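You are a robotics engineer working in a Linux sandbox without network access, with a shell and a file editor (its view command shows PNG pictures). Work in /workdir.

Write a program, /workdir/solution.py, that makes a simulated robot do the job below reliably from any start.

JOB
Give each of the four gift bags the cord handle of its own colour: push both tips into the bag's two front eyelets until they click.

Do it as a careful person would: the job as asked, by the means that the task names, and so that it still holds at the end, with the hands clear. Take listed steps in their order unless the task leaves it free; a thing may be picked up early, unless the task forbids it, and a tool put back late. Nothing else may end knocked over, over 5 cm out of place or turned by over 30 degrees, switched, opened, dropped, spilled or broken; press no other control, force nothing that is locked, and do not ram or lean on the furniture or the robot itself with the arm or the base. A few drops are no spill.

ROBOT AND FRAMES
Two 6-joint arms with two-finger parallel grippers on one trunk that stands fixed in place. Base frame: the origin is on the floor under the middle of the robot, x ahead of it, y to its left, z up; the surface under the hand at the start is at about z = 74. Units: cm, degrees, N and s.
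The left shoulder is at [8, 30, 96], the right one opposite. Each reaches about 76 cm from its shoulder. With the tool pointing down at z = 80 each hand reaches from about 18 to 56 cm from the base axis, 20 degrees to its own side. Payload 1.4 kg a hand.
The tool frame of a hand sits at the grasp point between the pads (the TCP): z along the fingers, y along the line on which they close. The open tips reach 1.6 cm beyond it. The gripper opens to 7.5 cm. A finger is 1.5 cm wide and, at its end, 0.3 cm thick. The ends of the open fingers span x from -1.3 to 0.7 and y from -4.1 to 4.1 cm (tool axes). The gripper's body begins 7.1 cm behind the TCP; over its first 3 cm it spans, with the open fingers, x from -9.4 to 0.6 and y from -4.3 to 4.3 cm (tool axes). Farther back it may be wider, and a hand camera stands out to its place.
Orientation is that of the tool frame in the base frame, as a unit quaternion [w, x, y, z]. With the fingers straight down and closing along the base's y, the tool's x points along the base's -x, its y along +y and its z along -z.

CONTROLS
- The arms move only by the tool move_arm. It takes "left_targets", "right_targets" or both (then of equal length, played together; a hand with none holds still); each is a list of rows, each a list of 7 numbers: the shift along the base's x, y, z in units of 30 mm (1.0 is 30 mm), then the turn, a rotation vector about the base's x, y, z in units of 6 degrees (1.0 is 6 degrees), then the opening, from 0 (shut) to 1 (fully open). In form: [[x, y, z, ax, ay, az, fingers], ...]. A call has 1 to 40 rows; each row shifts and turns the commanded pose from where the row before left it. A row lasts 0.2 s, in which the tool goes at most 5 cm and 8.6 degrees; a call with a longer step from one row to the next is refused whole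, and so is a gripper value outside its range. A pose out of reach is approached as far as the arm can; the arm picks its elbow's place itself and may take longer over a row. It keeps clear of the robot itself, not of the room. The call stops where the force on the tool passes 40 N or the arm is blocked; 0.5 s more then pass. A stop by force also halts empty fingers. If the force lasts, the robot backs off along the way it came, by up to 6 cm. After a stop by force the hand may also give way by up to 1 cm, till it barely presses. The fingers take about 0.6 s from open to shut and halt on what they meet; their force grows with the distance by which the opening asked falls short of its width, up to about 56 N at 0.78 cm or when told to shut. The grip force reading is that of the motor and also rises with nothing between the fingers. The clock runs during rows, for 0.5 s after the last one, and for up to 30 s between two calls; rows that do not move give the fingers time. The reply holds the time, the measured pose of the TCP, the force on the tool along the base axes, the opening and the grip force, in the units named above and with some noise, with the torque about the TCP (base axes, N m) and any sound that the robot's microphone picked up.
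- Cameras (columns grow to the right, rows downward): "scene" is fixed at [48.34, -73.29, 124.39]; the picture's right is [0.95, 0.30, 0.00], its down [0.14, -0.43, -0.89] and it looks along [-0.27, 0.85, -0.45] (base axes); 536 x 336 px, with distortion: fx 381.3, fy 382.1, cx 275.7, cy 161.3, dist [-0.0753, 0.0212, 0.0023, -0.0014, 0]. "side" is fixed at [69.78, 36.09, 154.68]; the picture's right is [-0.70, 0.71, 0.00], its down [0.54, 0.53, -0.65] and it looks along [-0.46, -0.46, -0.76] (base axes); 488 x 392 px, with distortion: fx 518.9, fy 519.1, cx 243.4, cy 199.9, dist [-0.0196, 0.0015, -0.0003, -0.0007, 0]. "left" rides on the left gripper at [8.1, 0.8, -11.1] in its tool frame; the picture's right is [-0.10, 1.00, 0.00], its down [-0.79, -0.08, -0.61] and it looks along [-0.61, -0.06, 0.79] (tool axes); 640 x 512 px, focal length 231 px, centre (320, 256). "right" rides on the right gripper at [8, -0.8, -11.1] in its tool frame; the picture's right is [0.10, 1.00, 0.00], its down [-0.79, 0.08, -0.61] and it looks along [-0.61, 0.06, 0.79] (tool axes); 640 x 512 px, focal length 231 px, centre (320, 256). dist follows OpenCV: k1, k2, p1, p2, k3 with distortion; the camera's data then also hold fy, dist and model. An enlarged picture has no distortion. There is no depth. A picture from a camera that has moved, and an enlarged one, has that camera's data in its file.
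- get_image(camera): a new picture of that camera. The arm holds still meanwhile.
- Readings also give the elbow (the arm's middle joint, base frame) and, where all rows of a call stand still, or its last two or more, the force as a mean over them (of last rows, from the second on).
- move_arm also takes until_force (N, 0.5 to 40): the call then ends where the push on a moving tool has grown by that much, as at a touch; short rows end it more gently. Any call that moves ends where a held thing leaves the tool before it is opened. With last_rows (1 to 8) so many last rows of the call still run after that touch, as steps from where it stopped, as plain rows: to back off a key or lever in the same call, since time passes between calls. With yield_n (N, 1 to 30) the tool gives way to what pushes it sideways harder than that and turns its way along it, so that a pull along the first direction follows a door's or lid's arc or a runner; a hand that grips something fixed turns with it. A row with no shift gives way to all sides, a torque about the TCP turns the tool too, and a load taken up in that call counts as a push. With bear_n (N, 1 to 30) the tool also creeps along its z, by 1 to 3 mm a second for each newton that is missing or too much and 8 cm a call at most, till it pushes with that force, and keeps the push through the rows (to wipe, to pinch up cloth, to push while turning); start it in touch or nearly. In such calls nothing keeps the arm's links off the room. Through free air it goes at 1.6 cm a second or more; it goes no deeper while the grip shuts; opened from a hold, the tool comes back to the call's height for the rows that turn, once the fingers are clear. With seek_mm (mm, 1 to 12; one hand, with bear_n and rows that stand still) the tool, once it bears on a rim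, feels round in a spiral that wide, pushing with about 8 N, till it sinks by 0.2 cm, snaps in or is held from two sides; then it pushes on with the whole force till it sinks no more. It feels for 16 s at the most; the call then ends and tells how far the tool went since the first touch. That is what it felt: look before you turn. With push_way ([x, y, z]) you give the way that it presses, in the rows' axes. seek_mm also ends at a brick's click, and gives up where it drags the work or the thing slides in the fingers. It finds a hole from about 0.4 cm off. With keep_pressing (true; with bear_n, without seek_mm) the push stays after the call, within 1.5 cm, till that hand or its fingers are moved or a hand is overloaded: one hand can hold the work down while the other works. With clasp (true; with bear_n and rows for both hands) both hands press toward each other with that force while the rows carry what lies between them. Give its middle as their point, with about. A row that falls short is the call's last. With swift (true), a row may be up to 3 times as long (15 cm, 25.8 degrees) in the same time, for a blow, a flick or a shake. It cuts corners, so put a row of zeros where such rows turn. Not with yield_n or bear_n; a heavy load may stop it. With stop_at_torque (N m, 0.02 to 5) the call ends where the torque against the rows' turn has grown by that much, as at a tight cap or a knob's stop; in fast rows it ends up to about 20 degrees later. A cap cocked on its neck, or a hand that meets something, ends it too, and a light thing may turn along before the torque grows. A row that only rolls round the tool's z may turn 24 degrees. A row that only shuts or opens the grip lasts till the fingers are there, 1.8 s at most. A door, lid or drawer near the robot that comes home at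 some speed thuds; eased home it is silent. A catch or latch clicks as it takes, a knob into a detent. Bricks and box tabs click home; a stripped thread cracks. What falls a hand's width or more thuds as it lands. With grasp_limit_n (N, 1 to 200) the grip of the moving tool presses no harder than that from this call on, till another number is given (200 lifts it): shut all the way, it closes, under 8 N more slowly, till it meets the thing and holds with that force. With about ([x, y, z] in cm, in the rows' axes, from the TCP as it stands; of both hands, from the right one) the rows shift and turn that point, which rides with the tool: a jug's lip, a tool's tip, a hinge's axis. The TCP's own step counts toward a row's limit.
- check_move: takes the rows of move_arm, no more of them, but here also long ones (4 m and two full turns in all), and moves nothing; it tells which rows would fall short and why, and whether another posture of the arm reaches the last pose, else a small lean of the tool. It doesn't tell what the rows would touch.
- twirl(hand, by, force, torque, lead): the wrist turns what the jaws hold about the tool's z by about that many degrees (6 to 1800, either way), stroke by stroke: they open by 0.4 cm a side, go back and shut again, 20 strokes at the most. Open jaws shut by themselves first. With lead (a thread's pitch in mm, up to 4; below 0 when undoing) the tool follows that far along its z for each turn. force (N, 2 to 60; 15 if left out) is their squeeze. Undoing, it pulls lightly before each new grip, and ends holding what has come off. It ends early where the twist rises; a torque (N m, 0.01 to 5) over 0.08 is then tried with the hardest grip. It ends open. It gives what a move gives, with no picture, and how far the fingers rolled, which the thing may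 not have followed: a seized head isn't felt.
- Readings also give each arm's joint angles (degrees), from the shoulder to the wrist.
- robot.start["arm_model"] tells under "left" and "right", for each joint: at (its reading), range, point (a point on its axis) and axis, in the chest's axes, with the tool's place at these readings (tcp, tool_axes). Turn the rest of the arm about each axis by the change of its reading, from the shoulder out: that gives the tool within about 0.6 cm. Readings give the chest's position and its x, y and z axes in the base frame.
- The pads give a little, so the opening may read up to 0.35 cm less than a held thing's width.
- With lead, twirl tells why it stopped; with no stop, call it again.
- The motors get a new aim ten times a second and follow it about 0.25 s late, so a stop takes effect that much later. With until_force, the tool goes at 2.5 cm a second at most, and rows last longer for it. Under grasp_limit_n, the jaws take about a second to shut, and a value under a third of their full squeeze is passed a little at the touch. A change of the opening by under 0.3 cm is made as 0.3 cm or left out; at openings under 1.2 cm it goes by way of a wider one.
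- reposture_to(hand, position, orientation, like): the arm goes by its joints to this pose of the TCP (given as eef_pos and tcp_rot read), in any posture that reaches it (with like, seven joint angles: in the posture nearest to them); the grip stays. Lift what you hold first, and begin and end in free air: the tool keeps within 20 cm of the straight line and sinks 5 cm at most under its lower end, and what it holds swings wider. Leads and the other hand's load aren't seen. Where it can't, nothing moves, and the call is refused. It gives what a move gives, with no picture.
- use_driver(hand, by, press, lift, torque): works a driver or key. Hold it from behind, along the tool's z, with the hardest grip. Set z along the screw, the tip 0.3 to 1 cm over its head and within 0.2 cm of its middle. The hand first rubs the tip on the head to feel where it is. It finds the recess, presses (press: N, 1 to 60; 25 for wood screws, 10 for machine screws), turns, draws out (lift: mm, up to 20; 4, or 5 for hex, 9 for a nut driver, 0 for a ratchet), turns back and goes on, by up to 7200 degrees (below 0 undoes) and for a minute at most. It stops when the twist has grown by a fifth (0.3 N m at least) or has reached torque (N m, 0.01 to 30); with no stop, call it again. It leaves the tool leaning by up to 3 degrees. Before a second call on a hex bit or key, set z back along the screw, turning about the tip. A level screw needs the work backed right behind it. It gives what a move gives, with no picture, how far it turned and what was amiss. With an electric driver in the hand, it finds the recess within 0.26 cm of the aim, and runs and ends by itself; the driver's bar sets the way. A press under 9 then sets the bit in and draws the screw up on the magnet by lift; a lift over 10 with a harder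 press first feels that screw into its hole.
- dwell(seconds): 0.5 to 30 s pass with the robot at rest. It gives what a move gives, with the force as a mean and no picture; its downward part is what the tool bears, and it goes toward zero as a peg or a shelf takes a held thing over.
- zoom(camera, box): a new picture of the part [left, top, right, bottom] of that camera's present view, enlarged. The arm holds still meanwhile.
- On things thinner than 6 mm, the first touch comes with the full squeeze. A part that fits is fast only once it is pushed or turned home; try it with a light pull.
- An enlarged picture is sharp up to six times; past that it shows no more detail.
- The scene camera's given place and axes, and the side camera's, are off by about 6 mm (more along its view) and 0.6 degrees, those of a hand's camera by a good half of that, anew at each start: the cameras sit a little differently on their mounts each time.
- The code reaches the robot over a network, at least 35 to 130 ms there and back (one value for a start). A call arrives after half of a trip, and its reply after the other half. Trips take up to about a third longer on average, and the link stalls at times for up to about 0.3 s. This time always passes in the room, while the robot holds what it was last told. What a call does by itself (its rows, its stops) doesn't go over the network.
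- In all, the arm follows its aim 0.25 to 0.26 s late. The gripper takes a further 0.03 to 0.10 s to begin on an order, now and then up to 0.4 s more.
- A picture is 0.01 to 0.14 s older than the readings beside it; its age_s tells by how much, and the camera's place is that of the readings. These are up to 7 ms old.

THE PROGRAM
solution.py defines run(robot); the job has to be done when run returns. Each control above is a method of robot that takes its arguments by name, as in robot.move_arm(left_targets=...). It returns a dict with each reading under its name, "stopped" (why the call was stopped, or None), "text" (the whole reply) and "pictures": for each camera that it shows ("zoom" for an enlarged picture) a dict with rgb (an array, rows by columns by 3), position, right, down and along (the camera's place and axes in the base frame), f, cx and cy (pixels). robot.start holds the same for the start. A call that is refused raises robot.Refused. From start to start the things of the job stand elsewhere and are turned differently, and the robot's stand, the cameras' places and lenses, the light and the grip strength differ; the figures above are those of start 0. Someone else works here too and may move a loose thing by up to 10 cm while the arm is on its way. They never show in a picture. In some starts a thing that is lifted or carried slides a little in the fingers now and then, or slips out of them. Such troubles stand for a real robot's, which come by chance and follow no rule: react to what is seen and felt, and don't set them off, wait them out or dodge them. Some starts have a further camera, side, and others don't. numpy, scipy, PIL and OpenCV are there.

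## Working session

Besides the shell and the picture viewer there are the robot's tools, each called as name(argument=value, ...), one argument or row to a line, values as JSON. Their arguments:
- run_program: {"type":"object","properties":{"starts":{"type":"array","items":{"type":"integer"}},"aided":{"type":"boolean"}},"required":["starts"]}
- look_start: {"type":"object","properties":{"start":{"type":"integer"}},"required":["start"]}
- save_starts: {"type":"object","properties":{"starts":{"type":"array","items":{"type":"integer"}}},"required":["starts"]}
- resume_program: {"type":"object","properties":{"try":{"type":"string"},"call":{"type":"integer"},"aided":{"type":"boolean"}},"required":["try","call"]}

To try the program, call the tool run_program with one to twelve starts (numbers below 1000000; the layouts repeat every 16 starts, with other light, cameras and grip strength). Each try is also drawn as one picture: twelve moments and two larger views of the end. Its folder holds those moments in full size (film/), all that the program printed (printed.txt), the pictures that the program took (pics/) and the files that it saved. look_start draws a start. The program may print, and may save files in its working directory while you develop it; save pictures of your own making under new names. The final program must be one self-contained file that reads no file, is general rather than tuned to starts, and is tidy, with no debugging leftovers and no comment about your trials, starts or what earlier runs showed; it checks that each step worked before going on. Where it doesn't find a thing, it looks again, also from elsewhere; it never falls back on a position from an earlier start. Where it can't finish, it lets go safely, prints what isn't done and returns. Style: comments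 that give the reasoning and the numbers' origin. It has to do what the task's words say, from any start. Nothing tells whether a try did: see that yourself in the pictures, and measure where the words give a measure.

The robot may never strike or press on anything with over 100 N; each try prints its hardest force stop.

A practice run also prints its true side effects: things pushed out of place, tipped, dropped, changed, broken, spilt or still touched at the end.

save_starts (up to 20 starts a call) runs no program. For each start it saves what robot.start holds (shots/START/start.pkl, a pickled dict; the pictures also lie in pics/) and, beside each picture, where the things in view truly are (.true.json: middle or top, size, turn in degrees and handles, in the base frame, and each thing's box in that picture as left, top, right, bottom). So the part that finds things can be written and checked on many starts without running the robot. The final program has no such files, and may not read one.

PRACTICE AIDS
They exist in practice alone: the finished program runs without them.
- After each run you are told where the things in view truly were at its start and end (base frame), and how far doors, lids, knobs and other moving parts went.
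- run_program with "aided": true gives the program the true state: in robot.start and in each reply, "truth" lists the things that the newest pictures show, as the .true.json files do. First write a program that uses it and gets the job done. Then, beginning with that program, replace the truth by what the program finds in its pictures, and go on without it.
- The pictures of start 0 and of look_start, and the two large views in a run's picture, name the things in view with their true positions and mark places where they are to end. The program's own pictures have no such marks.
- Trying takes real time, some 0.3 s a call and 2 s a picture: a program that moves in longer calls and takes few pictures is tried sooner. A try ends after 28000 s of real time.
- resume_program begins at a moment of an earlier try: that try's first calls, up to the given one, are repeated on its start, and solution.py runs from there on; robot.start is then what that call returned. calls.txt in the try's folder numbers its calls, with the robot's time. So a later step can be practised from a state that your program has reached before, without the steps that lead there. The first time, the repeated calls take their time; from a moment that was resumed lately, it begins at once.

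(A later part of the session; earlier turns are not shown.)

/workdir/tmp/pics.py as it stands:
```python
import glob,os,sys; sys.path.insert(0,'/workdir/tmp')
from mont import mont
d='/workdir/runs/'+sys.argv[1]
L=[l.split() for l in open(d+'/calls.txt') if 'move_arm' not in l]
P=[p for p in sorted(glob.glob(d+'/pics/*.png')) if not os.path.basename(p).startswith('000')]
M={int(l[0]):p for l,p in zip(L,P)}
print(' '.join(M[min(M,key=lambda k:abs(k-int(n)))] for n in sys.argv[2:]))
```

run_program(
  starts=[435426,175355,49759,556778,631413,628092,96081,947408],
)

```text
start 435426: the program ran to its end; ended at 484 s after 321 calls; force stops 0; side effects: none; picture: runs/047_start435426/film.png
truly, at the start (base frame, cm): red cord handle middle [34.7, -4.2, 74.3]; red handle tip middle [41.3, -2.2, 74.6], turned -94.0 degrees; red handle tip middle [40.9, -7.2, 74.6], turned -94.0 degrees; yellow cord handle middle [30.5, 21.8, 74.3]; yellow handle tip middle [37.3, 22.9, 74.6], turned -102.0 degrees; yellow handle tip middle [36.3, 18.0, 74.6], turned -102.0 degrees; blue cord handle middle [33.2, -25.7, 74.3]; blue handle tip middle [37.1, -20.0, 74.6], turned -55.0 degrees; blue handle tip middle [39.9, -24.1, 74.6], turned -55.0 degrees; green cord handle middle [33.9, 7.5, 74.3]; green handle tip middle [40.8, 6.6, 74.6], turned -119.0 degrees; green handle tip middle [38.4, 2.3, 74.6], turned -119.0 degrees; feed plate middle [47.5, 36.5, 75.3], turned 0.0 degrees; bridge middle [39.5, 44.2, 74.6], turned -90.0 degrees; bridge middle [39.5, 49.8, 74.6], turned -90.0 degrees
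truly, at the end (base frame, cm): red cord handle middle [42.9, 20.0, 81.2]; red handle tip middle [46.3, 17.4, 85.3], turned 90.0 degrees; red handle tip middle [46.3, 22.4, 85.3], turned -90.0 degrees; yellow cord handle middle [42.9, 7.5, 81.2]; yellow handle tip middle [46.3, 4.8, 85.3], turned 90.0 degrees; yellow handle tip middle [46.3, 9.8, 85.3], turned -90.0 degrees; blue cord handle middle [43.0, -5.0, 81.2]; blue handle tip middle [46.3, -2.8, 85.3], turned -90.0 degrees; blue handle tip middle [46.3, -7.8, 85.3], turned 94.0 degrees; green cord handle middle [43.0, -18.1, 81.2]; green handle tip middle [46.3, -15.4, 85.3], turned -79.0 degrees; green handle tip middle [46.3, -20.4, 85.3], turned -90.0 degrees; bridge middle [39.5, 44.2, 74.6], turned -90.0 degrees; feed plate middle [47.5, 36.5, 75.3], turned 0.0 degrees; side cheek middle [55.0, 45.0, 78.1], turned -90.0 degrees; side cheek middle [55.0, 50.8, 78.1], turned -90.0 degrees
All four handles are fitted.

start 175355: the program ran to its end; ended at 576 s after 347 calls; force stops 0; side effects: none; picture: runs/047_start175355/film.png
truly, at the start (base frame, cm): red cord handle middle [35.3, -3.8, 74.3]; red handle tip middle [40.7, 0.5, 74.6], turned -72.0 degrees; red handle tip middle [42.2, -4.2, 74.6], turned -72.0 degrees; yellow cord handle middle [30.6, 9.1, 74.0]; yellow handle tip middle [36.7, 12.1, 74.6], turned -86.0 degrees; yellow handle tip middle [37.1, 7.1, 74.6], turned -86.0 degrees; blue cord handle middle [35.6, -16.5, 74.3]; blue handle tip middle [42.5, -17.5, 74.6], turned -119.0 degrees; blue handle tip middle [40.0, -21.9, 74.6], turned -119.0 degrees; green cord handle middle [37.8, 8.5, 74.3]; green handle tip middle [42.9, 13.3, 74.6], turned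 -76.0 degrees; green handle tip middle [44.1, 8.5, 74.6], turned -76.0 degrees; feed plate middle [52.5, 36.5, 75.3], turned 0.0 degrees; bridge middle [44.5, 44.2, 74.6], turned -90.0 degrees; bridge middle [44.5, 49.8, 74.6], turned -90.0 degrees
truly, at the end (base frame, cm): red cord handle middle [48.0, 19.6, 81.2]; red handle tip middle [51.3, 22.4, 85.3], turned 88.0 degrees; red handle tip middle [51.3, 17.4, 85.3], turned -90.0 degrees; yellow cord handle middle [48.0, 7.6, 81.2]; yellow handle tip middle [51.3, 9.8, 85.3], turned -90.0 degrees; yellow handle tip middle [51.3, 4.8, 85.3], turned 119.0 degrees; blue cord handle middle [48.0, -5.6, 81.3]; blue handle tip middle [51.3, -2.8, 85.3], turned 91.0 degrees; blue handle tip middle [51.2, -7.8, 85.3], turned -91.0 degrees; green cord handle middle [48.2, -17.5, 81.2]; green handle tip middle [51.3, -15.4, 85.3], turned -90.0 degrees; green handle tip middle [51.3, -20.4, 85.2], turned 88.0 degrees; bridge middle [44.5, 44.2, 74.6], turned -90.0 degrees; bridge middle [44.5, 49.8, 74.6], turned -90.0 degrees; feed plate middle [52.5, 36.5, 75.3], turned 0.0 degrees; bearing block middle [42.3, 56.8, 75.3], turned -90.0 degrees
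Setback: the left hand doesn't hold the yellow tip.
All four handles are fitted.

start 49759: the program ran to its end; ended at 609 s after 372 calls; force stops 0; side effects: none; picture: runs/047_start49759/film.png
truly, at the start (base frame, cm): red cord handle middle [37.7, 0.0, 74.3]; red handle tip middle [44.4, 1.5, 74.6], turned -98.0 degrees; red handle tip middle [43.7, -3.4, 74.6], turned -98.0 degrees; yellow cord handle middle [29.6, 20.4, 73.4]; yellow handle tip middle [36.1, 20.6, 74.6], turned -109.0 degrees; yellow handle tip middle [34.4, 15.9, 74.6], turned -109.0 degrees; blue cord handle middle [33.0, -19.3, 74.3]; blue handle tip middle [38.9, -15.7, 74.6], turned -80.0 degrees; blue handle tip middle [39.8, -20.6, 74.6], turned -80.0 degrees; green cord handle middle [38.5, 7.9, 74.3]; green handle tip middle [44.4, 11.6, 74.6], turned -80.0 degrees; green handle tip middle [45.3, 6.7, 74.6], turned -80.0 degrees
truly, at the end (base frame, cm): red cord handle middle [48.0, 20.2, 81.2]; red handle tip middle [51.3, 22.4, 85.3], turned -90.0 degrees; red handle tip middle [51.3, 17.4, 85.3], turned 90.0 degrees; yellow cord handle middle [48.1, 7.6, 81.2]; yellow handle tip middle [51.3, 9.8, 85.3], turned -90.0 degrees; yellow handle tip middle [51.3, 4.8, 85.3], turned 90.0 degrees; blue cord handle middle [47.9, -5.4, 81.2]; blue handle tip middle [51.3, -7.8, 85.3], turned -91.0 degrees; blue handle tip middle [51.3, -2.8, 85.3], turned 90.0 degrees; green cord handle middle [48.0, -18.2, 81.2]; green handle tip middle [51.3, -15.4, 85.3], turned -87.0 degrees; green handle tip middle [51.3, -20.4, 85.3], turned -90.0 degrees; bridge middle [44.5, 44.2, 74.6], turned -90.0 degrees; bridge middle [44.5, 49.8, 74.6], turned -90.0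 degrees; bearing block middle [42.3, 56.8, 75.3], turned -90.0 degrees; feed plate middle [52.5, 36.5, 75.3], turned 0.0 degrees
Setback: the yellow tip doesn't sit well in the fingers.
All four handles are fitted.

start 556778: the program ran to its end; ended at 533 s after 328 calls; force stops 0; side effects: none; picture: runs/047_start556778/film.png
truly, at the start (base frame, cm): red cord handle middle [36.9, 0.1, 74.3]; red handle tip middle [43.7, -1.1, 74.6], turned -121.0 degrees; red handle tip middle [41.1, -5.4, 74.6], turned -121.0 degrees; yellow cord handle middle [33.6, 20.9, 74.3]; yellow handle tip middle [40.5, 20.3, 74.6], turned -116.0 degrees; yellow handle tip middle [38.3, 15.8, 74.6], turned -116.0 degrees; blue cord handle middle [30.4, -12.7, 73.9]; blue handle tip middle [37.1, -11.3, 74.6], turned -99.0 degrees; blue handle tip middle [36.3, -16.2, 74.6], turned -99.0 degrees; green cord handle middle [41.0, 12.0, 74.3]; green handle tip middle [47.9, 12.8, 74.6], turned -104.0 degrees; green handle tip middle [46.6, 8.0, 74.6], turned -104.0 degrees; feed plate middle [52.5, 36.5, 75.3], turned 0.0 degrees; bridge middle [44.5, 44.2, 74.6], turned -90.0 degrees
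truly, at the end (base frame, cm): red cord handle middle [48.0, 19.6, 81.1]; red handle tip middle [51.3, 22.4, 85.3], turned 93.0 degrees; red handle tip middle [51.3, 17.4, 85.3], turned -90.0 degrees; yellow cord handle middle [47.8, 7.5, 81.2]; yellow handle tip middle [51.2, 4.8, 85.3], turned 90.0 degrees; yellow handle tip middle [51.2, 9.8, 85.3], turned -90.0 degrees; blue cord handle middle [47.9, -5.4, 81.3]; blue handle tip middle [51.3, -7.8, 85.3], turned -90.0 degrees; blue handle tip middle [51.3, -2.8, 85.4], turned 91.0 degrees; green cord handle middle [48.0, -18.2, 81.1]; green handle tip middle [51.3, -15.4, 85.3], turned 96.0 degrees; green handle tip middle [51.3, -20.4, 85.3], turned -90.0 degrees; bridge middle [44.5, 44.2, 74.6], turned -90.0 degrees; bridge middle [44.5, 49.8, 74.6], turned -90.0 degrees; bearing block middle [42.3, 56.8, 75.3], turned -90.0 degrees; feed plate middle [52.5, 36.5, 75.3], turned 0.0 degrees
All four handles are fitted.

start 631413: the program ran to its end; ended at 488 s after 306 calls; force stops 0; side effects: none; picture: runs/047_start631413/film.png
truly, at the start (base frame, cm): red cord handle middle [29.1, -7.2, 74.3]; red handle tip middle [35.7, -5.1, 74.6], turned -94.0 degrees; red handle tip middle [35.4, -10.1, 74.6], turned -94.0 degrees; yellow cord handle middle [35.2, 20.9, 74.3]; yellow handle tip middle [41.9, 19.0, 74.6], turned -127.0 degrees; yellow handle tip middle [38.9, 15.0, 74.6], turned -127.0 degrees; blue cord handle middle [30.1, -24.7, 74.3]; blue handle tip middle [35.7, -20.6, 74.6], turned -75.0 degrees; blue handle tip middle [37.0, -25.4, 74.6], turned -75.0 degrees; green cord handle middle [32.1, 5.5, 74.3]; green handle tip middle [38.1, 9.0, 74.6], turned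 -80.0 degrees; green handle tip middle [38.9, 4.1, 74.6], turned -80.0 degrees; bearing block middle [37.3, 51.8, 75.3], turned -90.0 degrees; bridge middle [39.5, 44.8, 74.6], turned -90.0 degrees; bridge middle [39.5, 39.2, 74.6], turned -90.0 degrees; feed plate middle [47.5, 31.5, 75.3], turned 0.0 degrees
truly, at the end (base frame, cm): red cord handle middle [42.9, 14.8, 81.2]; red handle tip middle [46.3, 12.4, 85.3], turned -90.0 degrees; red handle tip middle [46.3, 17.4, 85.3], turned 90.0 degrees; yellow cord handle middle [43.0, 2.7, 81.2]; yellow handle tip middle [46.3, 4.8, 85.3], turned -90.0 degrees; yellow handle tip middle [46.3, -0.2, 85.3], turned 90.0 degrees; blue cord handle middle [42.9, -10.5, 81.2]; blue handle tip middle [46.3, -12.8, 85.3], turned -90.0 degrees; blue handle tip middle [46.3, -7.8, 85.3], turned 90.0 degrees; green cord handle middle [42.9, -23.0, 81.2]; green handle tip middle [46.3, -25.4, 85.3], turned -90.0 degrees; green handle tip middle [46.3, -20.4, 85.3], turned 90.0 degrees; bridge middle [39.5, 39.2, 74.6], turned -90.0 degrees; bridge middle [39.5, 44.8, 74.6], turned -90.0 degrees; bearing block middle [37.3, 51.8, 75.3], turned -90.0 degrees; feed plate middle [47.5, 31.5, 75.3], turned 0.0 degrees
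All four handles are fitted.

start 628092: the program ran to its end; ended at 472 s after 305 calls; force stops 0; side effects: none; picture: runs/047_start628092/film.png
truly, at the start (base frame, cm): red cord handle middle [32.3, 3.4, 74.3]; red handle tip middle [39.2, 3.2, 74.6], turned -112.0 degrees; red handle tip middle [37.3, -1.4, 74.6], turned -112.0 degrees; yellow cord handle middle [34.7, 25.6, 74.3]; yellow handle tip middle [39.0, 31.0, 74.6], turned -60.0 degrees; yellow handle tip middle [41.5, 26.7, 74.6], turned -60.0 degrees; blue cord handle middle [27.6, -10.2, 74.3]; blue handle tip middle [33.5, -6.6, 74.6], turned -80.0 degrees; blue handle tip middle [34.4, -11.5, 74.6], turned -80.0 degrees; green cord handle middle [28.5, 13.1, 74.3]; green handle tip middle [33.4, 17.9, 74.6], turned -67.0 degrees; green handle tip middle [35.4, 13.3, 74.6], turned -67.0 degrees; feed plate middle [47.5, 46.5, 75.3], turned 0.0 degrees; bridge middle [39.5, 54.2, 74.6], turned -90.0 degrees; bridge middle [39.5, 59.8, 74.6], turned -90.0 degrees; side cheek middle [55.0, 55.0, 78.1], turned -90.0 degrees
truly, at the end (base frame, cm): red cord handle middle [42.9, 30.0, 81.2]; red handle tip middle [46.2, 27.4, 85.3], turned 90.0 degrees; red handle tip middle [46.3, 32.4, 85.3], turned -90.0 degrees; yellow cord handle middle [43.0, 17.0, 81.2]; yellow handle tip middle [46.3, 19.8, 85.3], turned 88.0 degrees; yellow handle tip middle [46.3, 14.8, 85.3], turned -90.0 degrees; blue cord handle middle [42.9, 4.8, 81.2]; blue handle tip middle [46.3, 2.2, 85.3], turned 90.0 degrees; blue handle tip middle [46.3, 7.2, 85.3], turned -90.0 degrees; green cord handle middle [43.0, -8.1, 81.2]; green handle tip middle [46.3, -5.4, 85.3], turned 90.0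 degrees; green handle tip middle [46.3, -10.4, 85.3], turned -92.0 degrees; bridge middle [39.5, 54.2, 74.6], turned -90.0 degrees; feed plate middle [47.5, 46.5, 75.3], turned 0.0 degrees; bridge middle [39.5, 59.8, 74.6], turned -90.0 degrees; side cheek middle [55.0, 55.0, 78.1], turned -90.0 degrees
All four handles are fitted.

start 96081: the program ran to its end; ended at 490 s after 310 calls; force stops 0; side effects: none; picture: runs/047_start96081/film.png
truly, at the start (base frame, cm): red cord handle middle [35.9, -11.6, 74.3]; red handle tip middle [42.8, -12.0, 74.6], turned -115.0 degrees; red handle tip middle [40.6, -16.5, 74.6], turned -115.0 degrees; yellow cord handle middle [25.2, 6.7, 73.8]; yellow handle tip middle [29.0, 12.4, 74.6], turned -56.0 degrees; yellow handle tip middle [31.8, 8.3, 74.6], turned -56.0 degrees; blue cord handle middle [30.4, -26.5, 74.3]; blue handle tip middle [35.3, -21.7, 74.6], turned -66.0 degrees; blue handle tip middle [37.3, -26.2, 74.6], turned -66.0 degrees; green cord handle middle [33.3, 3.8, 74.3]; green handle tip middle [40.0, 5.7, 74.6], turned -96.0 degrees; green handle tip middle [39.5, 0.7, 74.6], turned -96.0 degrees; feed plate middle [47.5, 31.5, 75.3], turned 0.0 degrees; bridge middle [39.5, 39.2, 74.6], turned -90.0 degrees
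truly, at the end (base frame, cm): red cord handle middle [42.9, 15.0, 81.3]; red handle tip middle [46.3, 12.4, 85.3], turned 90.0 degrees; red handle tip middle [46.3, 17.4, 85.3], turned -90.0 degrees; yellow cord handle middle [43.0, 2.0, 81.2]; yellow handle tip middle [46.3, 4.8, 85.3], turned 89.0 degrees; yellow handle tip middle [46.3, -0.2, 85.3], turned -90.0 degrees; blue cord handle middle [42.9, -10.4, 81.3]; blue handle tip middle [46.3, -12.8, 85.3], turned -90.0 degrees; blue handle tip middle [46.2, -7.8, 85.3], turned 91.0 degrees; green cord handle middle [43.0, -23.1, 81.1]; green handle tip middle [46.3, -20.4, 85.3], turned -93.0 degrees; green handle tip middle [46.3, -25.4, 85.3], turned -90.0 degrees; bridge middle [39.5, 39.2, 74.6], turned -90.0 degrees; feed plate middle [47.5, 31.5, 75.3], turned 0.0 degrees; side cheek middle [55.0, 40.0, 78.1], turned -90.0 degrees; side cheek middle [55.0, 45.8, 78.1], turned -90.0 degrees
All four handles are fitted.

start 947408: the program ran to its end; ended at 491 s after 320 calls; force stops 0; side effects: none; picture: runs/047_start947408/film.png
truly, at the start (base frame, cm): red cord handle middle [30.5, -12.9, 74.3]; red handle tip middle [36.1, -8.9, 74.6], turned -76.0 degrees; red handle tip middle [37.3, -13.7, 74.6], turned -76.0 degrees; yellow cord handle middle [27.4, 8.7, 74.3]; yellow handle tip middle [34.3, 8.7, 74.6], turned -111.0 degrees; yellow handle tip middle [32.5, 4.1, 74.6], turned -111.0 degrees; blue cord handle middle [33.6, -21.2, 74.3]; blue handle tip middle [40.4, -19.6, 74.6], turned -98.0 degrees; blue handle tip middle [39.7, -24.6, 74.6], turned -98.0 degrees; green cord handle middle [32.6, -1.6, 74.3]; green handle tip middle [38.0, 2.7, 74.6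], turned -73.0 degrees; green handle tip middle [39.5, -2.1, 74.6], turned -73.0 degrees; bridge middle [39.5, 34.2, 74.6], turned -90.0 degrees; bridge middle [39.5, 39.8, 74.6], turned -90.0 degrees; feed plate middle [47.5, 26.5, 75.3], turned 0.0 degrees; bearing block middle [37.3, 46.8, 75.3], turned -90.0 degrees
truly, at the end (base frame, cm): red cord handle middle [43.0, 10.1, 81.1]; red handle tip middle [46.2, 12.4, 85.2], turned -89.0 degrees; red handle tip middle [46.3, 7.4, 85.3], turned 90.0 degrees; yellow cord handle middle [42.9, -3.0, 81.2]; yellow handle tip middle [46.3, -0.2, 85.3], turned 93.0 degrees; yellow handle tip middle [46.3, -5.2, 85.3], turned -90.0 degrees; blue cord handle middle [43.0, -15.0, 81.2]; blue handle tip middle [46.3, -12.8, 85.3], turned -90.0 degrees; blue handle tip middle [46.3, -17.8, 85.3], turned 90.0 degrees; green cord handle middle [42.9, -27.8, 81.2]; green handle tip middle [46.3, -30.4, 85.3], turned 90.0 degrees; green handle tip middle [46.3, -25.4, 85.3], turned -90.0 degrees; bearing block middle [37.3, 46.8, 75.3], turned -90.0 degrees; bridge middle [39.5, 39.8, 74.6], turned -90.0 degrees; bridge middle [39.5, 34.2, 74.6], turned -90.0 degrees; feed plate middle [47.5, 26.5, 75.3], turned 0.0 degrees
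All four handles are fitted.
```

```bash
cd /workdir && python3 - <<'E'
for d in ['047_start175355','047_start49759']:
    L=[l.split() for l in open(f'runs/{d}/calls.txt')]
    print(d)
    print(' '.join(f"{l[0]}:{l[3][0]}" for l in L if l[3][0]!='m'))
E
grep -n "doesn't hold\|sit well" solution.py; cat tmp/mont.py
```

```text
047_start175355
3:z 5:g 7:g 9:g 11:g 13:g 16:z 18:g 20:g 22:g 23:z 24:z 25:z 26:z 27:z 28:z 29:z 30:z 34:g 35:z 50:z 52:g 55:g 59:g 70:g 71:z 72:z 73:z 74:z 75:z 77:g 78:z 88:z 90:g 93:g 98:g 108:g 109:z 124:z 126:g 129:g 133:g 145:g 146:z 147:z 148:z 149:z 150:z 152:g 153:z 162:z 164:g 167:g 171:g 184:g 185:z 199:z 201:g 204:g 208:g 215:g 216:z 218:g 219:z 229:z 231:g 234:g 241:g 252:g 253:z 263:g 264:z 265:z 267:g 268:z 282:z 284:g 287:g 294:g 305:g 306:z 308:g 309:z 318:z 320:g 323:g 327:g 335:g 336:z 338:g 339:z 341:g 342:z 345:g 346:z
047_start49759
3:z 5:g 7:g 9:g 10:z 11:z 12:z 13:z 14:z 15:z 18:z 20:g 22:g 24:g 25:z 26:z 27:z 28:z 29:z 30:z 31:z 35:g 36:z 50:z 52:g 55:g 59:g 66:g 67:z 68:z 69:z 70:z 71:z 73:g 74:z 84:z 86:g 89:g 93:g 102:g 103:z 118:z 120:g 123:g 127:g 154:g 161:g 168:g 169:z 170:z 171:z 172:z 173:z 175:g 176:z 186:z 188:g 191:g 195:g 203:g 204:z 220:z 227:g 228:z 229:z 230:z 231:z 233:g 234:z 248:z 250:g 253:g 257:g 264:g 265:z 266:z 267:z 269:g 270:z 279:z 281:g 284:g 288:g 298:g 299:z 313:z 315:g 318:g 322:g 329:g 330:z 332:g 333:z 344:z 346:g 349:g 353:g 360:g 361:z 363:g 364:z 366:g 367:z 370:g 371:z
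1001:            raise Trouble(f"the {arm.hand} hand doesn't hold the {colour} tip")
1073:            raise Trouble(f"the {colour} tip doesn't sit well in the fingers")
import sys,cv2,numpy as np
def mont(files,cols,out,scale=1.0,crop=None):
    ims=[]
    for f in files:
        im=cv2.imread(f)
        if crop: im=im[crop[1]:crop[3],crop[0]:crop[2]]
        im=cv2.resize(im,None,fx=scale,fy=scale,interpolation=cv2.INTER_CUBIC if scale>1 else cv2.INTER_AREA)
        ims.append(im)
    h=max(i.shape[0] for i in ims);w=max(i.shape[1] for i in ims)
    rows=(len(ims)+cols-1)//cols
    M=np.zeros((rows*h,cols*w,3),np.uint8)
    for k,i in enumerate(ims):
        M[k//cols*h:k//cols*h+i.shape[0],k%cols*w:k%cols*w+i.shape[1]]=i
    cv2.imwrite(out,M)
if __name__=='__main__':
    mont(sys.argv[4:],int(sys.argv[2]),sys.argv[1],float(sys.argv[3]))
```

View /workdir/runs/047_start175355/film.png

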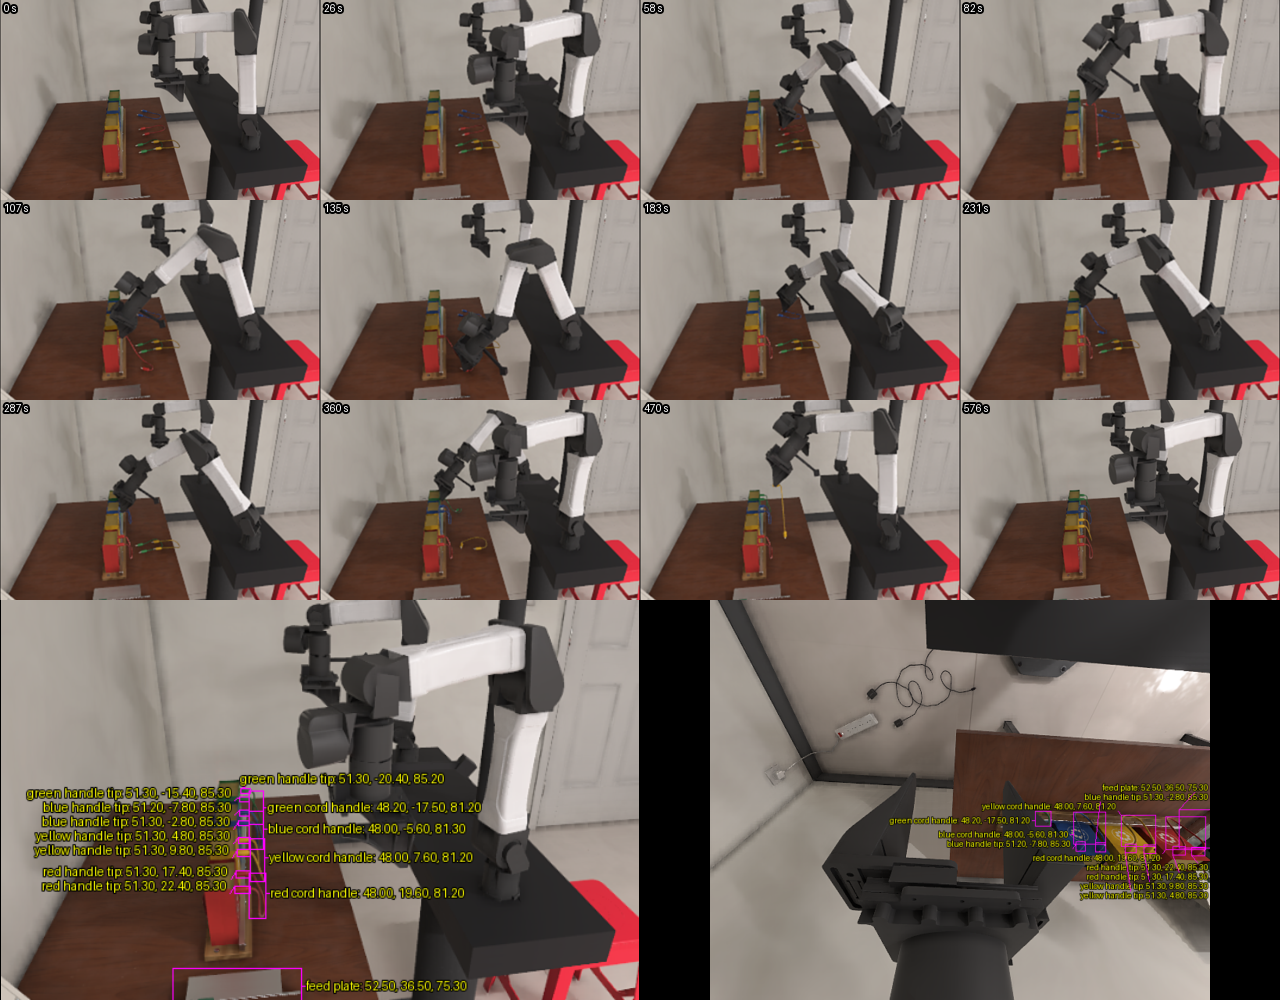

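```bash
cd /workdir && sed -n 760,1235p solution.py
```

```text
        if norm(between(arm.pose(), goal)[:2]) > 10:
            for end in (arm.pose(), goal):
                rise = EYE_HEIGHT + 4.5 - end[2, 3]
                above = shift(-rise / 3, 0, rise) @ end
                if rise > 2 and arm.strain(above) < 1:
                    self.steer(arm, above)
        self.steer(arm, goal)

    def park(self, arm):
        """Take an arm out of the other's way: high up before its own shoulder."""
        if not arm.parked:
            self.travel(arm, arm.from_base(27, 38, 101, 0, 0))
            arm.parked = True

    def use(self, arm):
        """Only one arm is out at a time, so they can't meet."""
        for other in self.arms:
            if other is not arm:
                self.park(other)
        return arm

    # ---- looking

    def look_from(self, goal):
        """Take a picture from this pose with the arm that gets there best: (arm, view)."""
        arm = self.use(min(self.arms, key=lambda arm: arm.strain(goal) + 0.3 * arm.parked))
        self.travel(arm, goal)
        return arm, arm.look()

    def find_rack(self, arm):
        """Let this arm's camera see the bags from two places, or from more until it has found all four."""
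        self.use(arm).measure_mount()
        for count, (y, yaw) in enumerate(((12, 0), (2, 0), (24, 0), (0, -20), (30, 20))):
            arm.move(arm.from_base(36, y, 94, yaw, 30))
            arm.look()
            if count and arm.located and len(self.rack.known) == len(COLOURS):
                self.scan(13 * arm.side)
                return

    def scan(self, y, x=-13):
        """Look down on the table around y and renew what is known of that part."""
        arm, view = self.look_from(shift(x, y, 17.5) @ pointing(10))

        def in_view(points, margin):
            """Inside the picture, above the fingers in it, and seen from over 40 degrees up."""
            u, v = np.moveaxis(view.project(points), -1, 0)
            ray = points - view.pose[:3, 3]
            fingers = view.project(place(arm.pose(), FINGERTIPS))[:, 1].min()
            return ((u > margin) & (u < arm.size[0] - margin) & (v > margin) & (v < fingers)
                    & (norm(ray[..., :2], axis=-1) < -1.15 * ray[..., 2]))

        inside = in_view(self.GRID, 12)
        for colour in COLOURS:
            own, found = view.sample(tints(view, colour)[0], self.GRID) * inside, []
            for lump in find_lumps(own):
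                spot = self.GRID[lump]
                if len(found) + len(self.done[colour]) < 2 and all(norm(t[:3, 3] - spot) > 1.3 for t in found):
                    tip = find_tip(arm.close_up(spot, 4), colour, spot)
                    if tip is not None and all(norm(t[:3, 3] - tip[:3, 3]) > 1 for t in found):
                        found.append(tip)
            # Two barrels can't lie closer than they are thick, so such a find is the same tip.
            kept = [tip for tip in self.tips[colour] if not in_view(tip[:3, 3], 20)
                    and all(norm(tip[:3, 3] - new[:3, 3]) > 1.5 for new in found)]
            self.tips[colour] = (found + kept)[:2 - len(self.done[colour])]
            self.cover[colour][inside] = own[inside] > 0.5
        return view

    def search(self, colour):
        """Look for the handle from more and more places until a tip of it is in view."""
        places = [(y, x) for x in (-13, -19) for y in (0, -14, 14, -28, 28)]
        if self.done[colour]:
            places = self.AROUND + [self.rack.bag_y(colour), 0]
        for y, x in places:
            if not self.tips[colour]:
                self.scan(y, x)

    def find_cord(self, colour):
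        """The lowest stretch of a cord that is clear of the rail, from three views: its middle and direction."""
        if not self.done[colour] and not self.cover[colour].any():
            raise Trouble(f"the {colour} handle is nowhere to be seen")
        y = self.rack.bag_y(colour) if self.done[colour] else np.median(self.GRID[self.cover[colour]][:, 1])
        points = np.array([layer.reshape(-1, 3) for layer in np.mgrid[-18:-4.5:0.2, y - 14:y + 14:0.2, 0.25:8:0.2].T])
        views = [self.scan(y + aside, x) for aside, x in self.AROUND]
        points = points[np.min([view.sample(tints(view, colour)[0], points) for view in views], 0) > 0.5]
        # 2.6 cm of cord fill some 60 cells; a third of that tells it from stray ones.
        solid = points[KDTree(points).query_ball_point(points, 1.3, return_length=True) > 20]
        if not solid.size:
            raise Trouble(f"the {colour} cord is nowhere to be seen")
        stretch = points[norm(points - solid[np.argmin(solid @ [0.3, 0, 1])], axis=1) < 1.3]
        return stretch.mean(0), np.linalg.svd(stretch - stretch.mean(0), full_matrices=False)[2][0]

    # ---- planning

    def crowding(self, points, colours):
        """Share of the points (last but one axis) that cords or tips of these colours lie on."""
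        cover = np.any([self.cover[colour] for colour in colours], 0)
        cell = np.round((points - self.GRID[0, 0]) / 0.1).astype(int)
        return cover[cell[..., 1].clip(0, len(cover) - 1), cell[..., 0].clip(0, cover.shape[1] - 1)].mean(-1)

    def nearness(self, hands):
        """0 where the hand keeps 1 cm from rail, bags and fitted tips; 1 where it would touch."""
        x, y, z = np.moveaxis(HAND @ np.swapaxes(hands[..., :3, :3], -1, -2) + hands[..., None, :3, 3], -1, 0)
        # The gripper's body passes the bags 12 cm from the TCP, where 3 degrees of error make 0.6 cm.
        gaps = [np.maximum(RAIL_FRONT - x, z - RAIL_TOP), np.maximum(-x, z - BAG_TOP - 1) - 0.6]
        for colour in COLOURS:
            for side in self.done[colour]:  # the barrel and the stiff start of its cord stand out 3 cm
                _, eye_y, eye_z = self.rack.eyelet(colour, side)
                gaps.append(np.maximum(-3 - x, np.hypot(y - eye_y, z - eye_z) - 1.2))
        return np.maximum(0, 1 - np.min(gaps, 0).min(-1))

    def cost(self, arm, hands):
        return arm.strain(hands) + self.nearness(hands)

    def free_sides(self, colour):
        return [side for side in (0, 1) if side not in self.done[colour]]

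    def fitters(self, colour):
        """(arm, cost) for each arm that reaches this bag's free eyelets."""
        hands = np.array([self.tip_at(colour, side, 0) @ pose @ holding(40)
                          for side in self.free_sides(colour)
                          for pose in (shift(1) @ turn("x", 4), shift(1) @ turn("x", -4), self.SHOWN)])
        costs = [(arm, arm.strain(hands).max()) for arm in self.arms]
        return [(arm, cost) for arm, cost in costs if cost < 0.6] or [min(costs, key=lambda c: c[1])]

    def grasps(self, arm, colour, grips):
        """(cost, tip, grip) for each of these grips that the arm can take on a lying tip; the first grip is best."""
        # The strips of table that the fingers sweep as they shut, in the tip's frame.
        jaws = np.array([[x, side * y, 0] for x in np.linspace(-1.4, 1.2, 14) for y in np.linspace(0.7, 1.7, 6)
                         for side in (-1, 1)])
        options = []
        for tip in self.tips[colour]:
            # Another handle's cord that is caught in the fingers would be carried along.
            caught = min(3, 40 * self.crowding(place(tip, jaws), set(COLOURS) - {colour}))
            caught += 2 * self.crowding(place(tip, jaws[np.abs(jaws[:, 1]) > 1]), [colour])
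            hands = tip @ np.array(grips)
            costs = np.maximum(self.cost(arm, hands), self.cost(arm, shift(z=4) @ hands))
            # A grip that failed isn't tried again, and a tip that was missed twice may be leaning on something.
            failed = [tip @ grip for old, grip in self.misses[colour] if norm(old[:3, 3] - tip[:3, 3]) < 1.5]
            for hand in failed:
                costs += (len(failed) > 1) | (norm(between(hands, hand)[:, 3:], axis=1) < 8)
            options += [(costs[i] + caught + 0.1 * i, tip, grips[i]) for i in np.flatnonzero(costs < 1)]
        return options

    def best_grasp(self, colour):
        """(cost, arm, tip, grip): the easiest way to take a tip so that it can go straight in, or None."""
        options = [(cost + reach + 0.1 * arm.parked, arm, tip, grip) for arm, reach in self.fitters(colour)
                   for cost, tip, grip in self.grasps(arm, colour, [holding(tilt) for tilt in self.TILTS])]
        return min(options, key=lambda option: option[0], default=None)

    def clutter(self, tips, colour):
        """How much of the other handles lies around these places for a tip."""
        around = [[x, y, 0] for x in np.linspace(-4, 3, 29) for y in np.linspace(-2.2, 2.2, 19)]
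        return 8 * self.crowding(np.array([place(tip, around) for tip in tips]), set(COLOURS) - {colour})

    def crossings(self, colour):
        """How often other cords lie over this one: they cut its tint into pieces."""
        own = self.cover[colour]
        others = np.any([self.cover[other] for other in COLOURS if other != colour], 0)
        _, pieces, stats, _ = cv2.connectedComponentsWithStats(np.uint8(own))
        _, groups = cv2.connectedComponents(own | cv2.dilate(np.uint8(others), np.ones((7, 7))))
        large = own & (stats[pieces, cv2.CC_STAT_AREA] > 40)  # a centimetre of cord
        return len(np.unique(pieces[large])) - len(np.unique(groups[large]))

    def best_landing(self, arm, colour):
        """(cost, pose, first eyelet): a free place for the second tip while the first goes in."""
        # Best is 10 cm before the bag and 4 cm to the free side: the cord is slack and clear of the hand.
        places = [(x, way * y, int(way < 0)) for x in (-8.5, -10, -11.5) for y in (0, *range(2, 8)) for way in (-1, 1)]
        tips = np.array([lying(x, self.rack.bag_y(colour) + y, 0) for x, y, _ in places])
        costs = self.cost(arm, tips @ holding(40)) + arm.strain(shift(5, 0, self.HANG + 3) @ tips @ holding(40))
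        costs += [abs(x + 10) / 10 + abs(abs(y) - 4) / 15 for x, y, _ in places]
        costs += self.clutter(tips, colour)
        return costs.min(), tips[costs.argmin()], places[costs.argmin()][2]

    def best_place(self, arm, colour, grip, start):
        """(cost, pose): where this arm can put a tip down so that it is then easy to take for fitting."""
        # A fitted tip ties the other one to its bag; else it may go as far as the cord is long.
        middle, span = (self.rack.bag_y(colour), 7) if self.done[colour] else (start[1, 3], 18)
        tips = np.array([lying(x, middle + y, yaw) for x in (-8, -10, -12) for y in np.linspace(-span, span, 13)
                         for yaw in (-90, -45, -20, 0, 20, 45, 90)])
        later = np.min([self.cost(fitter, tips @ holding(40)) + reach for fitter, reach in self.fitters(colour)], 0)
        now = np.maximum(self.cost(arm, tips @ grip), self.cost(arm, shift(z=4) @ tips @ grip))
        costs = now + 20 * (now > 1)  # 20 rules a place out
        costs += np.minimum(2 * later, 4 + later / 10) + self.clutter(tips, colour)
        for other in self.tips[colour]:
            if other is not start:
                costs += np.maximum(0, 5 - norm(tips[:, :2, 3] - other[:2, 3], axis=1))
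        costs += norm(tips[:, :2, 3] - start[:2, 3], axis=1) / 25 + [abs(heading(tip)) / 150 for tip in tips]
        return costs.min(), tips[costs.argmin()]

    def best_shift(self, colour):
        """(cost, arm, tip, grip, place) for moving a tip that can't be fitted from where it lies."""
        grips = [holding(tilt, backward) for tilt in (40, 25, 10, -5) for backward in (False, True)]
        options = []
        for arm in self.arms:
            for cost, tip, grip in sorted(self.grasps(arm, colour, grips), key=lambda option: option[0])[:4]:
                more, spot = self.best_place(arm, colour, grip, tip)
                options.append((cost + more, arm, tip, grip, spot))
        return min((option for option in options if option[0] < 20), key=lambda option: option[0], default=None)

    # ---- handling

    def hover(self, arm, goal, opening):
        """Bring the hand over something that it is to take, and find out where it truly is."""
        self.travel(self.use(arm), goal, opening)
        if norm(between(arm.pose(), goal)[:3]) > 3.5:  # friction alone leaves it up to 2.5 cm short
            raise Trouble(f"something holds the {arm.hand} hand back")
        arm.look()

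    def pick(self, arm, colour, tip, grip):
        """Take a lying tip; arm.held is then its pose in the tool frame."""
        self.misses[colour].append((tip, grip))  # until the tip is in the fingers
        self.hover(arm, shift(z=4) @ tip @ grip, self.READY)
        view = arm.close_up(tip[:3, 3], 4.5)
        # The distance is better known from above, so only the bearing is corrected here.
        across = np.cross([0, 1, 0], place(inv(tip), view.pose[:3, 3]))

        def seen(x):
            return tip @ shift(*(x[0] * across / norm(across))) @ shift(y=x[1]) @ turn("z", x[2])

        x, wrong = fit_barrel(view, *tints(view, colour), seen, [0, 0, 0], [0.3, 0.5, 5])
        self.tips[colour] = [other for other in self.tips[colour] if other is not tip]
        # Two views of a tip that lies flat and still differ by some millimetres and degrees only.
        if wrong > 0.3 or norm(x[:2]) > 0.9 or abs(x[2]) > 10:
            raise Trouble(f"the {colour} tip no longer lies where it was seen")
        goal = seen(x) @ grip
        arm.land(goal)
        arm.taken, arm.held = grip, inv(grip)  # the fingers centre and straighten the barrel as they shut
        arm.held[[0, 2], 3] = (inv(arm.pose()) @ goal @ inv(grip))[[0, 2], 3]
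        # A full squeeze may jolt the fingers against the table. They shut slowly under
        # 8 N, which lifts the tip well enough, and tighten in the air.
        with suppress(Trouble):  # a force stop needn't spoil the grip; its width tells
            arm.grip(0, 7)
        with suppress(Trouble):
            arm.nudge(np.zeros(3), [0.6], arm.SHOULDER)
        arm.grip(0)
        self.check_grip(arm, colour)
        self.misses[colour] = []
        self.carry(arm, colour, shift(-0.5, 0, 4) @ arm.pose() @ arm.held)

    def check_grip(self, arm, colour):
        if not 0.8 < arm.width < 1.25:  # the pads give, so the 1.2 cm barrel reads about 1.05
            raise Trouble(f"the {arm.hand} hand doesn't hold the {colour} tip")

    def carry(self, arm, colour, pose, step=2.0):
        arm.move(pose @ inv(arm.held), step)
        self.check_grip(arm, colour)

    def put_down(self, arm, spot):
        """Lay the held tip on the table, with the hand tilted as when it took it."""
        hand = spot @ arm.taken
        self.steer(arm, shift(z=4) @ hand, 2)
        arm.move(shift(z=0.3) @ hand, 1)
        arm.grip(self.READY)
        arm.held = None
        arm.move(shift(z=4) @ hand, 2)

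    def drag_out(self, colour):
        """Pull a handle into the open by its cord, as no tip of it can be taken where it lies."""
        self.misses[colour] = []
        point, way = self.find_cord(colour)
        pinch = shift(*point[:2], max(BARREL_RADIUS, point[2] - 0.6))
        end = np.array([-12, point[1], 2.5])
        for side in self.done[colour]:  # swing it out around the fitted tip without pulling on that
            anchor = self.tip_at(colour, side, 0)[:3, 3]
            end[1] = (end[1] + anchor[1]) / 2
            end = anchor + (end - anchor) * min(1, (norm(point - anchor) + 2) / norm(end - anchor))
        hands = np.array([pinch @ turn("z", yaw) @ holding(tilt) for yaw in range(-75, 76, 15) for tilt in (40, 25)])
        slant = np.abs(hands[:, :3, 1] @ way)  # the cord has to pass between the fingers
        pulled = shift(*(end - point)) @ hands
        costs = np.array([np.maximum(self.cost(arm, hands), self.cost(arm, pulled)) for arm in self.arms])
        arm, best = np.unravel_index(np.argmin(costs + 5 * (costs >= 1) + 2 * slant), costs.shape)
        if costs[arm, best] >= 1:
            raise Trouble(f"the {colour} cord is out of reach")
        arm = self.arms[arm]
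        self.hover(arm, shift(-3, 0, 6) @ hands[best], 0.45)
        arm.land(hands[best])
        with suppress(Trouble):
            arm.grip(0)
        arm.move(shift(z=1) @ hands[best], 1)
        arm.move(pulled[best], 1)
        arm.grip(0.45)
        arm.move(shift(-3, 0, 6) @ pulled[best], 2)
        self.tips[colour] = []
        self.scan(end[1])

    def lay_other(self, arm, colour, landing):
        """Lift the handle until its other tip hangs, and lay that down with its pin toward the bags."""
        x, y = landing[:2, 3]
        above = x + PIN_END + 3  # the cord leaves the held tip backward and hangs 3 cm behind it
        # Straight up drags the cord least; a stretched arm has to turn and start on its way.
        start = arm.pose()[1, 3]
        ways = [(share, yaw) for share in (0, 0.15, 0.3, 0.5, 1) for yaw in (0, -20, 20, -40, 40)]
        tops = np.array([shift(-7, start + share * (y - start), self.HANG + 3) @ turn("z", yaw) for share, yaw in ways])
        costs = 3 * arm.strain(tops @ inv(arm.held)) + [share + abs(yaw) / 200 for share, yaw in ways]
        self.tips[colour], self.cover[colour][:] = [], False
        self.carry(arm, colour, tops[costs.argmin()], 3)
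        self.carry(arm, colour, shift(above, y, self.HANG + 3))
        self.carry(arm, colour, shift(above, y, self.HANG), 1)
        self.carry(arm, colour, shift(above - 6, y, self.HANG - 6), 1)
        self.tips[colour] = [landing]

    def tip_at(self, colour, side, depth):
        """The pose of a tip whose pin is that deep in an eyelet."""
        return shift(*self.rack.eyelet(colour, side)) @ shift(depth - PIN_END)

    def inspect(self, arm, colour, side):
        """Measure how the tip sits in the fingers: over the bags, as it wouldn't stand out before its own."""
        self.carry(arm, colour, self.tip_at(colour, side, 0) @ self.SHOWN)
        view = arm.zoom(arm.held[:3, 3], 3.4)
        held = measure_held(view, arm.held)
        if (held is None or not 28 < np.degrees(np.arcsin(held[2, 0])) < 55
                or not GRIP_RANGE[0] < place(inv(held), FINGER_CORNER)[0] < GRIP_RANGE[1]):
            # Outside 28 to 55 degrees the hand's camera or body would be in the way.
            raise Trouble(f"the {colour} tip doesn't sit well in the fingers")
        arm.held = held

    def insert(self, arm, colour, side, aside):
        """One go at the eyelet, aimed aside = (y, z) of its middle; True if the tip clicked in."""
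        pin = place(arm.held, [PIN_END, 0, 0])

        def off():
            return place(arm.pose(), pin) - self.rack.eyelet(colour, side) - [0, *aside]

        def press(depth, force, roll=0):
            tip = shift(0, *aside) @ self.tip_at(colour, side, depth)
            goals = np.array([tip @ turn("x", angle) @ inv(arm.held) for angle in (roll, roll / 2, 0)])
            # A joint turns about as far as the tip rolls. A stretched elbow needs over twice that, so it rolls less.
            q = arm.solve(goals)[0]
            easy = (arm.strain(goals) < 1) & (np.abs(q - q[-1]).max(1) < 18)
            arm.move(next(iter(goals[easy]), goals[-1]), 2, (force, pin))

        for gap in (1.1, 0.4):
            self.carry(arm, colour, shift(0, *aside) @ self.tip_at(colour, side, -gap))
        arm.look()
        arm.clicked = False
        press(0.2, 0)
        # The hole takes the pin's point from about 0.12 cm off. Every joint starts with
        # a jerk of about 0.3 degrees: 0.2 cm from the shoulder, under 0.1 cm from the wrist.
        for _ in range(3):
            if norm(off()[1:]) > 0.08:
                arm.nudge(pin, -off()[1:], arm.WRIST)
        if norm(off()[1:]) < 0.2:
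            with suppress(Trouble):  # a stop ends the push, and the click tells how it went
                press(0.5, 4)
                press(0.8, 10)
                arm.look()  # under load the readings run ahead of the hand
                if off()[0] > 0.22 or arm.clicked:  # deeper than a pin that stands on the rim
                    # The barb sticks half way in; rolling the tip to and fro eases it through.
                    # With the joints' friction on top, 20 N reach the task text's firmest fit.
                    force = 10
                    for count in range(20):
                        if not arm.clicked:
                            force = min(20, 12 + count // 2 * 2)
                            press(1, force, 8 * (-1) ** count)
                    press(1, force)
            arm.relax()
        if not arm.clicked:
            press(-0.6, 0)
        return arm.clicked

    def fit_tip(self, arm, colour, side):
        """Push the held tip into this eyelet and let go of it; after four misses, feel around the hole."""
        for count, aside in enumerate([(0, 0)] * 4 + [(0, 0.12), (0, -0.12), (0.12, 0), (-0.12, 0)]):
            if count % 2 == 0:  # a miss may have shifted the tip in the fingers
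                self.inspect(arm, colour, side)
                self.carry(arm, colour, self.tip_at(colour, side, -2))
                arm.look()
            if self.insert(arm, colour, side, aside):
                self.done[colour].append(side)
                arm.held = None
                arm.grip(self.READY)
                arm.move(shift(-4, 0, 4) @ arm.pose(), 2)
                return
            self.carry(arm, colour, self.tip_at(colour, side, -2))
        raise Trouble(f"the {colour} tip didn't click")

    def advance(self, colour):
        """Fit one tip of this handle, or move one to where it can be fitted from."""
        self.search(colour)
        grasp = self.best_grasp(colour)
        if grasp is None:
            plan = self.best_shift(colour)
            self.setbacks[colour] += 0.5
            if plan is None:
                self.drag_out(colour)
                return
            _, arm, tip, grip, spot = plan
            self.pick(arm, colour, tip, grip)
            self.put_down(arm, spot)
            self.scan(spot[1, 3])
            return
        _, arm, tip, grip = grasp
        if self.done[colour]:
            self.pick(arm, colour, tip, grip)
            self.fit_tip(arm, colour, self.free_sides(colour)[0])
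            self.cover[colour][:] = False
        else:
            _, landing, side = self.best_landing(arm, colour)
            self.pick(arm, colour, tip, grip)
            self.lay_other(arm, colour, landing)
            self.fit_tip(arm, colour, side)
            self.scan(landing[1, 3])

    def let_go(self, colour):
        """After a failed step: lay down what is still held, lift the hand and look at the table anew."""
        for arm in self.arms:
            if not arm.parked:
                pose, holds, arm.held = arm.pose(), arm.held is not None and arm.width > 0.2, None
                back = shift(min(0, -7 - pose[0, 3]), 0, max(0, 6 - pose[2, 3])) @ pose
                if holds and pose[2, 3] > 3:
                    arm.move(back, 2)
                    self.put_down(arm, self.best_place(arm, colour, arm.taken, pose)[1])
                else:
                    arm.grip(self.READY)
                    arm.move(back, 2)
                self.tips[colour] = []
                self.scan(np.clip(arm.pose()[1, 3], -28, 28))

    def review(self, colour):
        """Look at a bag's eyelets; one whose hole shows has no tip in it, whatever was heard."""
        arm, view = self.look_from(shift(-11, self.rack.bag_y(colour), 15) @ pointing(35))
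        if view.located:
            view = arm.close_up([0, self.rack.bag_y(colour), EYE_HEIGHT], 4.5)
            covered = [view.sample(tint(view.rgb, colour), face_grid(eyelet[1:], 0.2, 0.05)).mean()
                       for eyelet in (self.rack.eyelet(colour, side) for side in (0, 1))]
            fitted = [side for side in self.done[colour] if covered[side] > 0.8]  # a cord covers less
            self.setbacks[colour] += len(self.done[colour]) - len(fitted)
            self.done[colour] = fitted

    def urgency(self, colour):
        """Lower goes first: a handle that is half fitted, then one that lies on top and is easy to take."""
        grasp = self.best_grasp(colour)
        cost = grasp[0] if grasp else 1.5 if self.tips[colour] else 4
        if grasp and not self.done[colour]:
            cost += self.best_landing(grasp[1], colour)[0]
        return cost + self.crossings(colour) - 2 * len(self.done[colour]) + self.setbacks[colour]

    def work(self):
        """Advance the handles until each is fitted and has been looked at, or has used up its setbacks."""
        for arm in self.arms:
            attempt(self.find_rack, arm, tries=3)
        unseen = set()
        while True:
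            todo = [colour for colour in COLOURS if colour in self.rack.known
                    and len(self.done[colour]) < 2 and self.setbacks[colour] < self.PATIENCE]
            if todo:
                step, colour = self.advance, min(todo, key=self.urgency)
                unseen.add(colour)
            elif unseen:  # first on the side of the arm that is out
                step, colour = self.review, (max if self.arms[1].parked else min)(unseen, key=self.rack.bag_y)
                unseen.remove(colour)
            else:
                return
            if not attempt(step, colour):
                self.setbacks[colour] += 1
                attempt(self.let_go, colour, tries=3)


def attempt(step, *arguments, tries=1):
    """Carry out a step and tell whether it worked within that many tries."""
    for _ in range(tries):
        try:
            step(*arguments)
            return True
        except Trouble as trouble:
            print(f"Setback: {trouble}.")
    return False


def run(robot):
    job = Job(robot)
    job.work()
    for arm in job.arms:
        attempt(job.park, arm, tries=3)
    missing = [f"{2 - len(sides)} of the {colour} tips" for colour, sides in job.done.items() if len(sides) < 2]
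    print(f"Not fitted: {', '.join(missing)}." if missing else "All four handles are fitted.")
```

```bash
cd /workdir && python3 tmp/mont.py tmp/m1.png 4 0.5 $(python3 tmp/pics.py 047_start175355 252 253 263 264 265 267 268 282) && python3 tmp/mont.py tmp/m2.png 4 0.5 $(python3 tmp/pics.py 047_start49759 127 154 161 168 203 204 220 227 228 233 234 248) && python3 tmp/mont.py tmp/m3.png 4 0.5 $(python3 tmp/pics.py 046_start633204 57 65 72 79 85 93 103 110 111 124 131 132); sed -n '252,263p' runs/047_start175355/calls.txt | tr '\n' ';'; echo; sed -n '204,227p' runs/047_start49759/calls.txt | tr '\n' ';'
```

```text
252 427.2 s get_image;253 427.4 s zoom;254 429.4 s move_arm;255 431.3 s move_arm;256 433.1 s move_arm;257 435.4 s move_arm;258 439.4 s move_arm;259 440.3 s move_arm;260 441.5 s move_arm;261 443.3 s move_arm;262 445.6 s move_arm;263 445.7 s get_image;
204 320.4 s zoom;205 322.2 s move_arm;206 324.4 s move_arm;207 326.6 s move_arm;208 328.0 s move_arm;209 329.4 s move_arm;210 330.8 s move_arm;211 336.5 s move_arm;212 341.3 s move_arm;213 342.3 s move_arm;214 344.1 s move_arm;215 347.5 s move_arm;216 351.7 s move_arm;217 353.3 s move_arm;218 357.1 s move_arm;219 359.6 s move_arm;220 359.7 s zoom;221 361.0 s move_arm;222 364.5 s move_arm;223 366.9 s move_arm;224 368.1 s move_arm;225 370.2 s move_arm;226 372.6 s move_arm;227 372.7 s get_image;
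```

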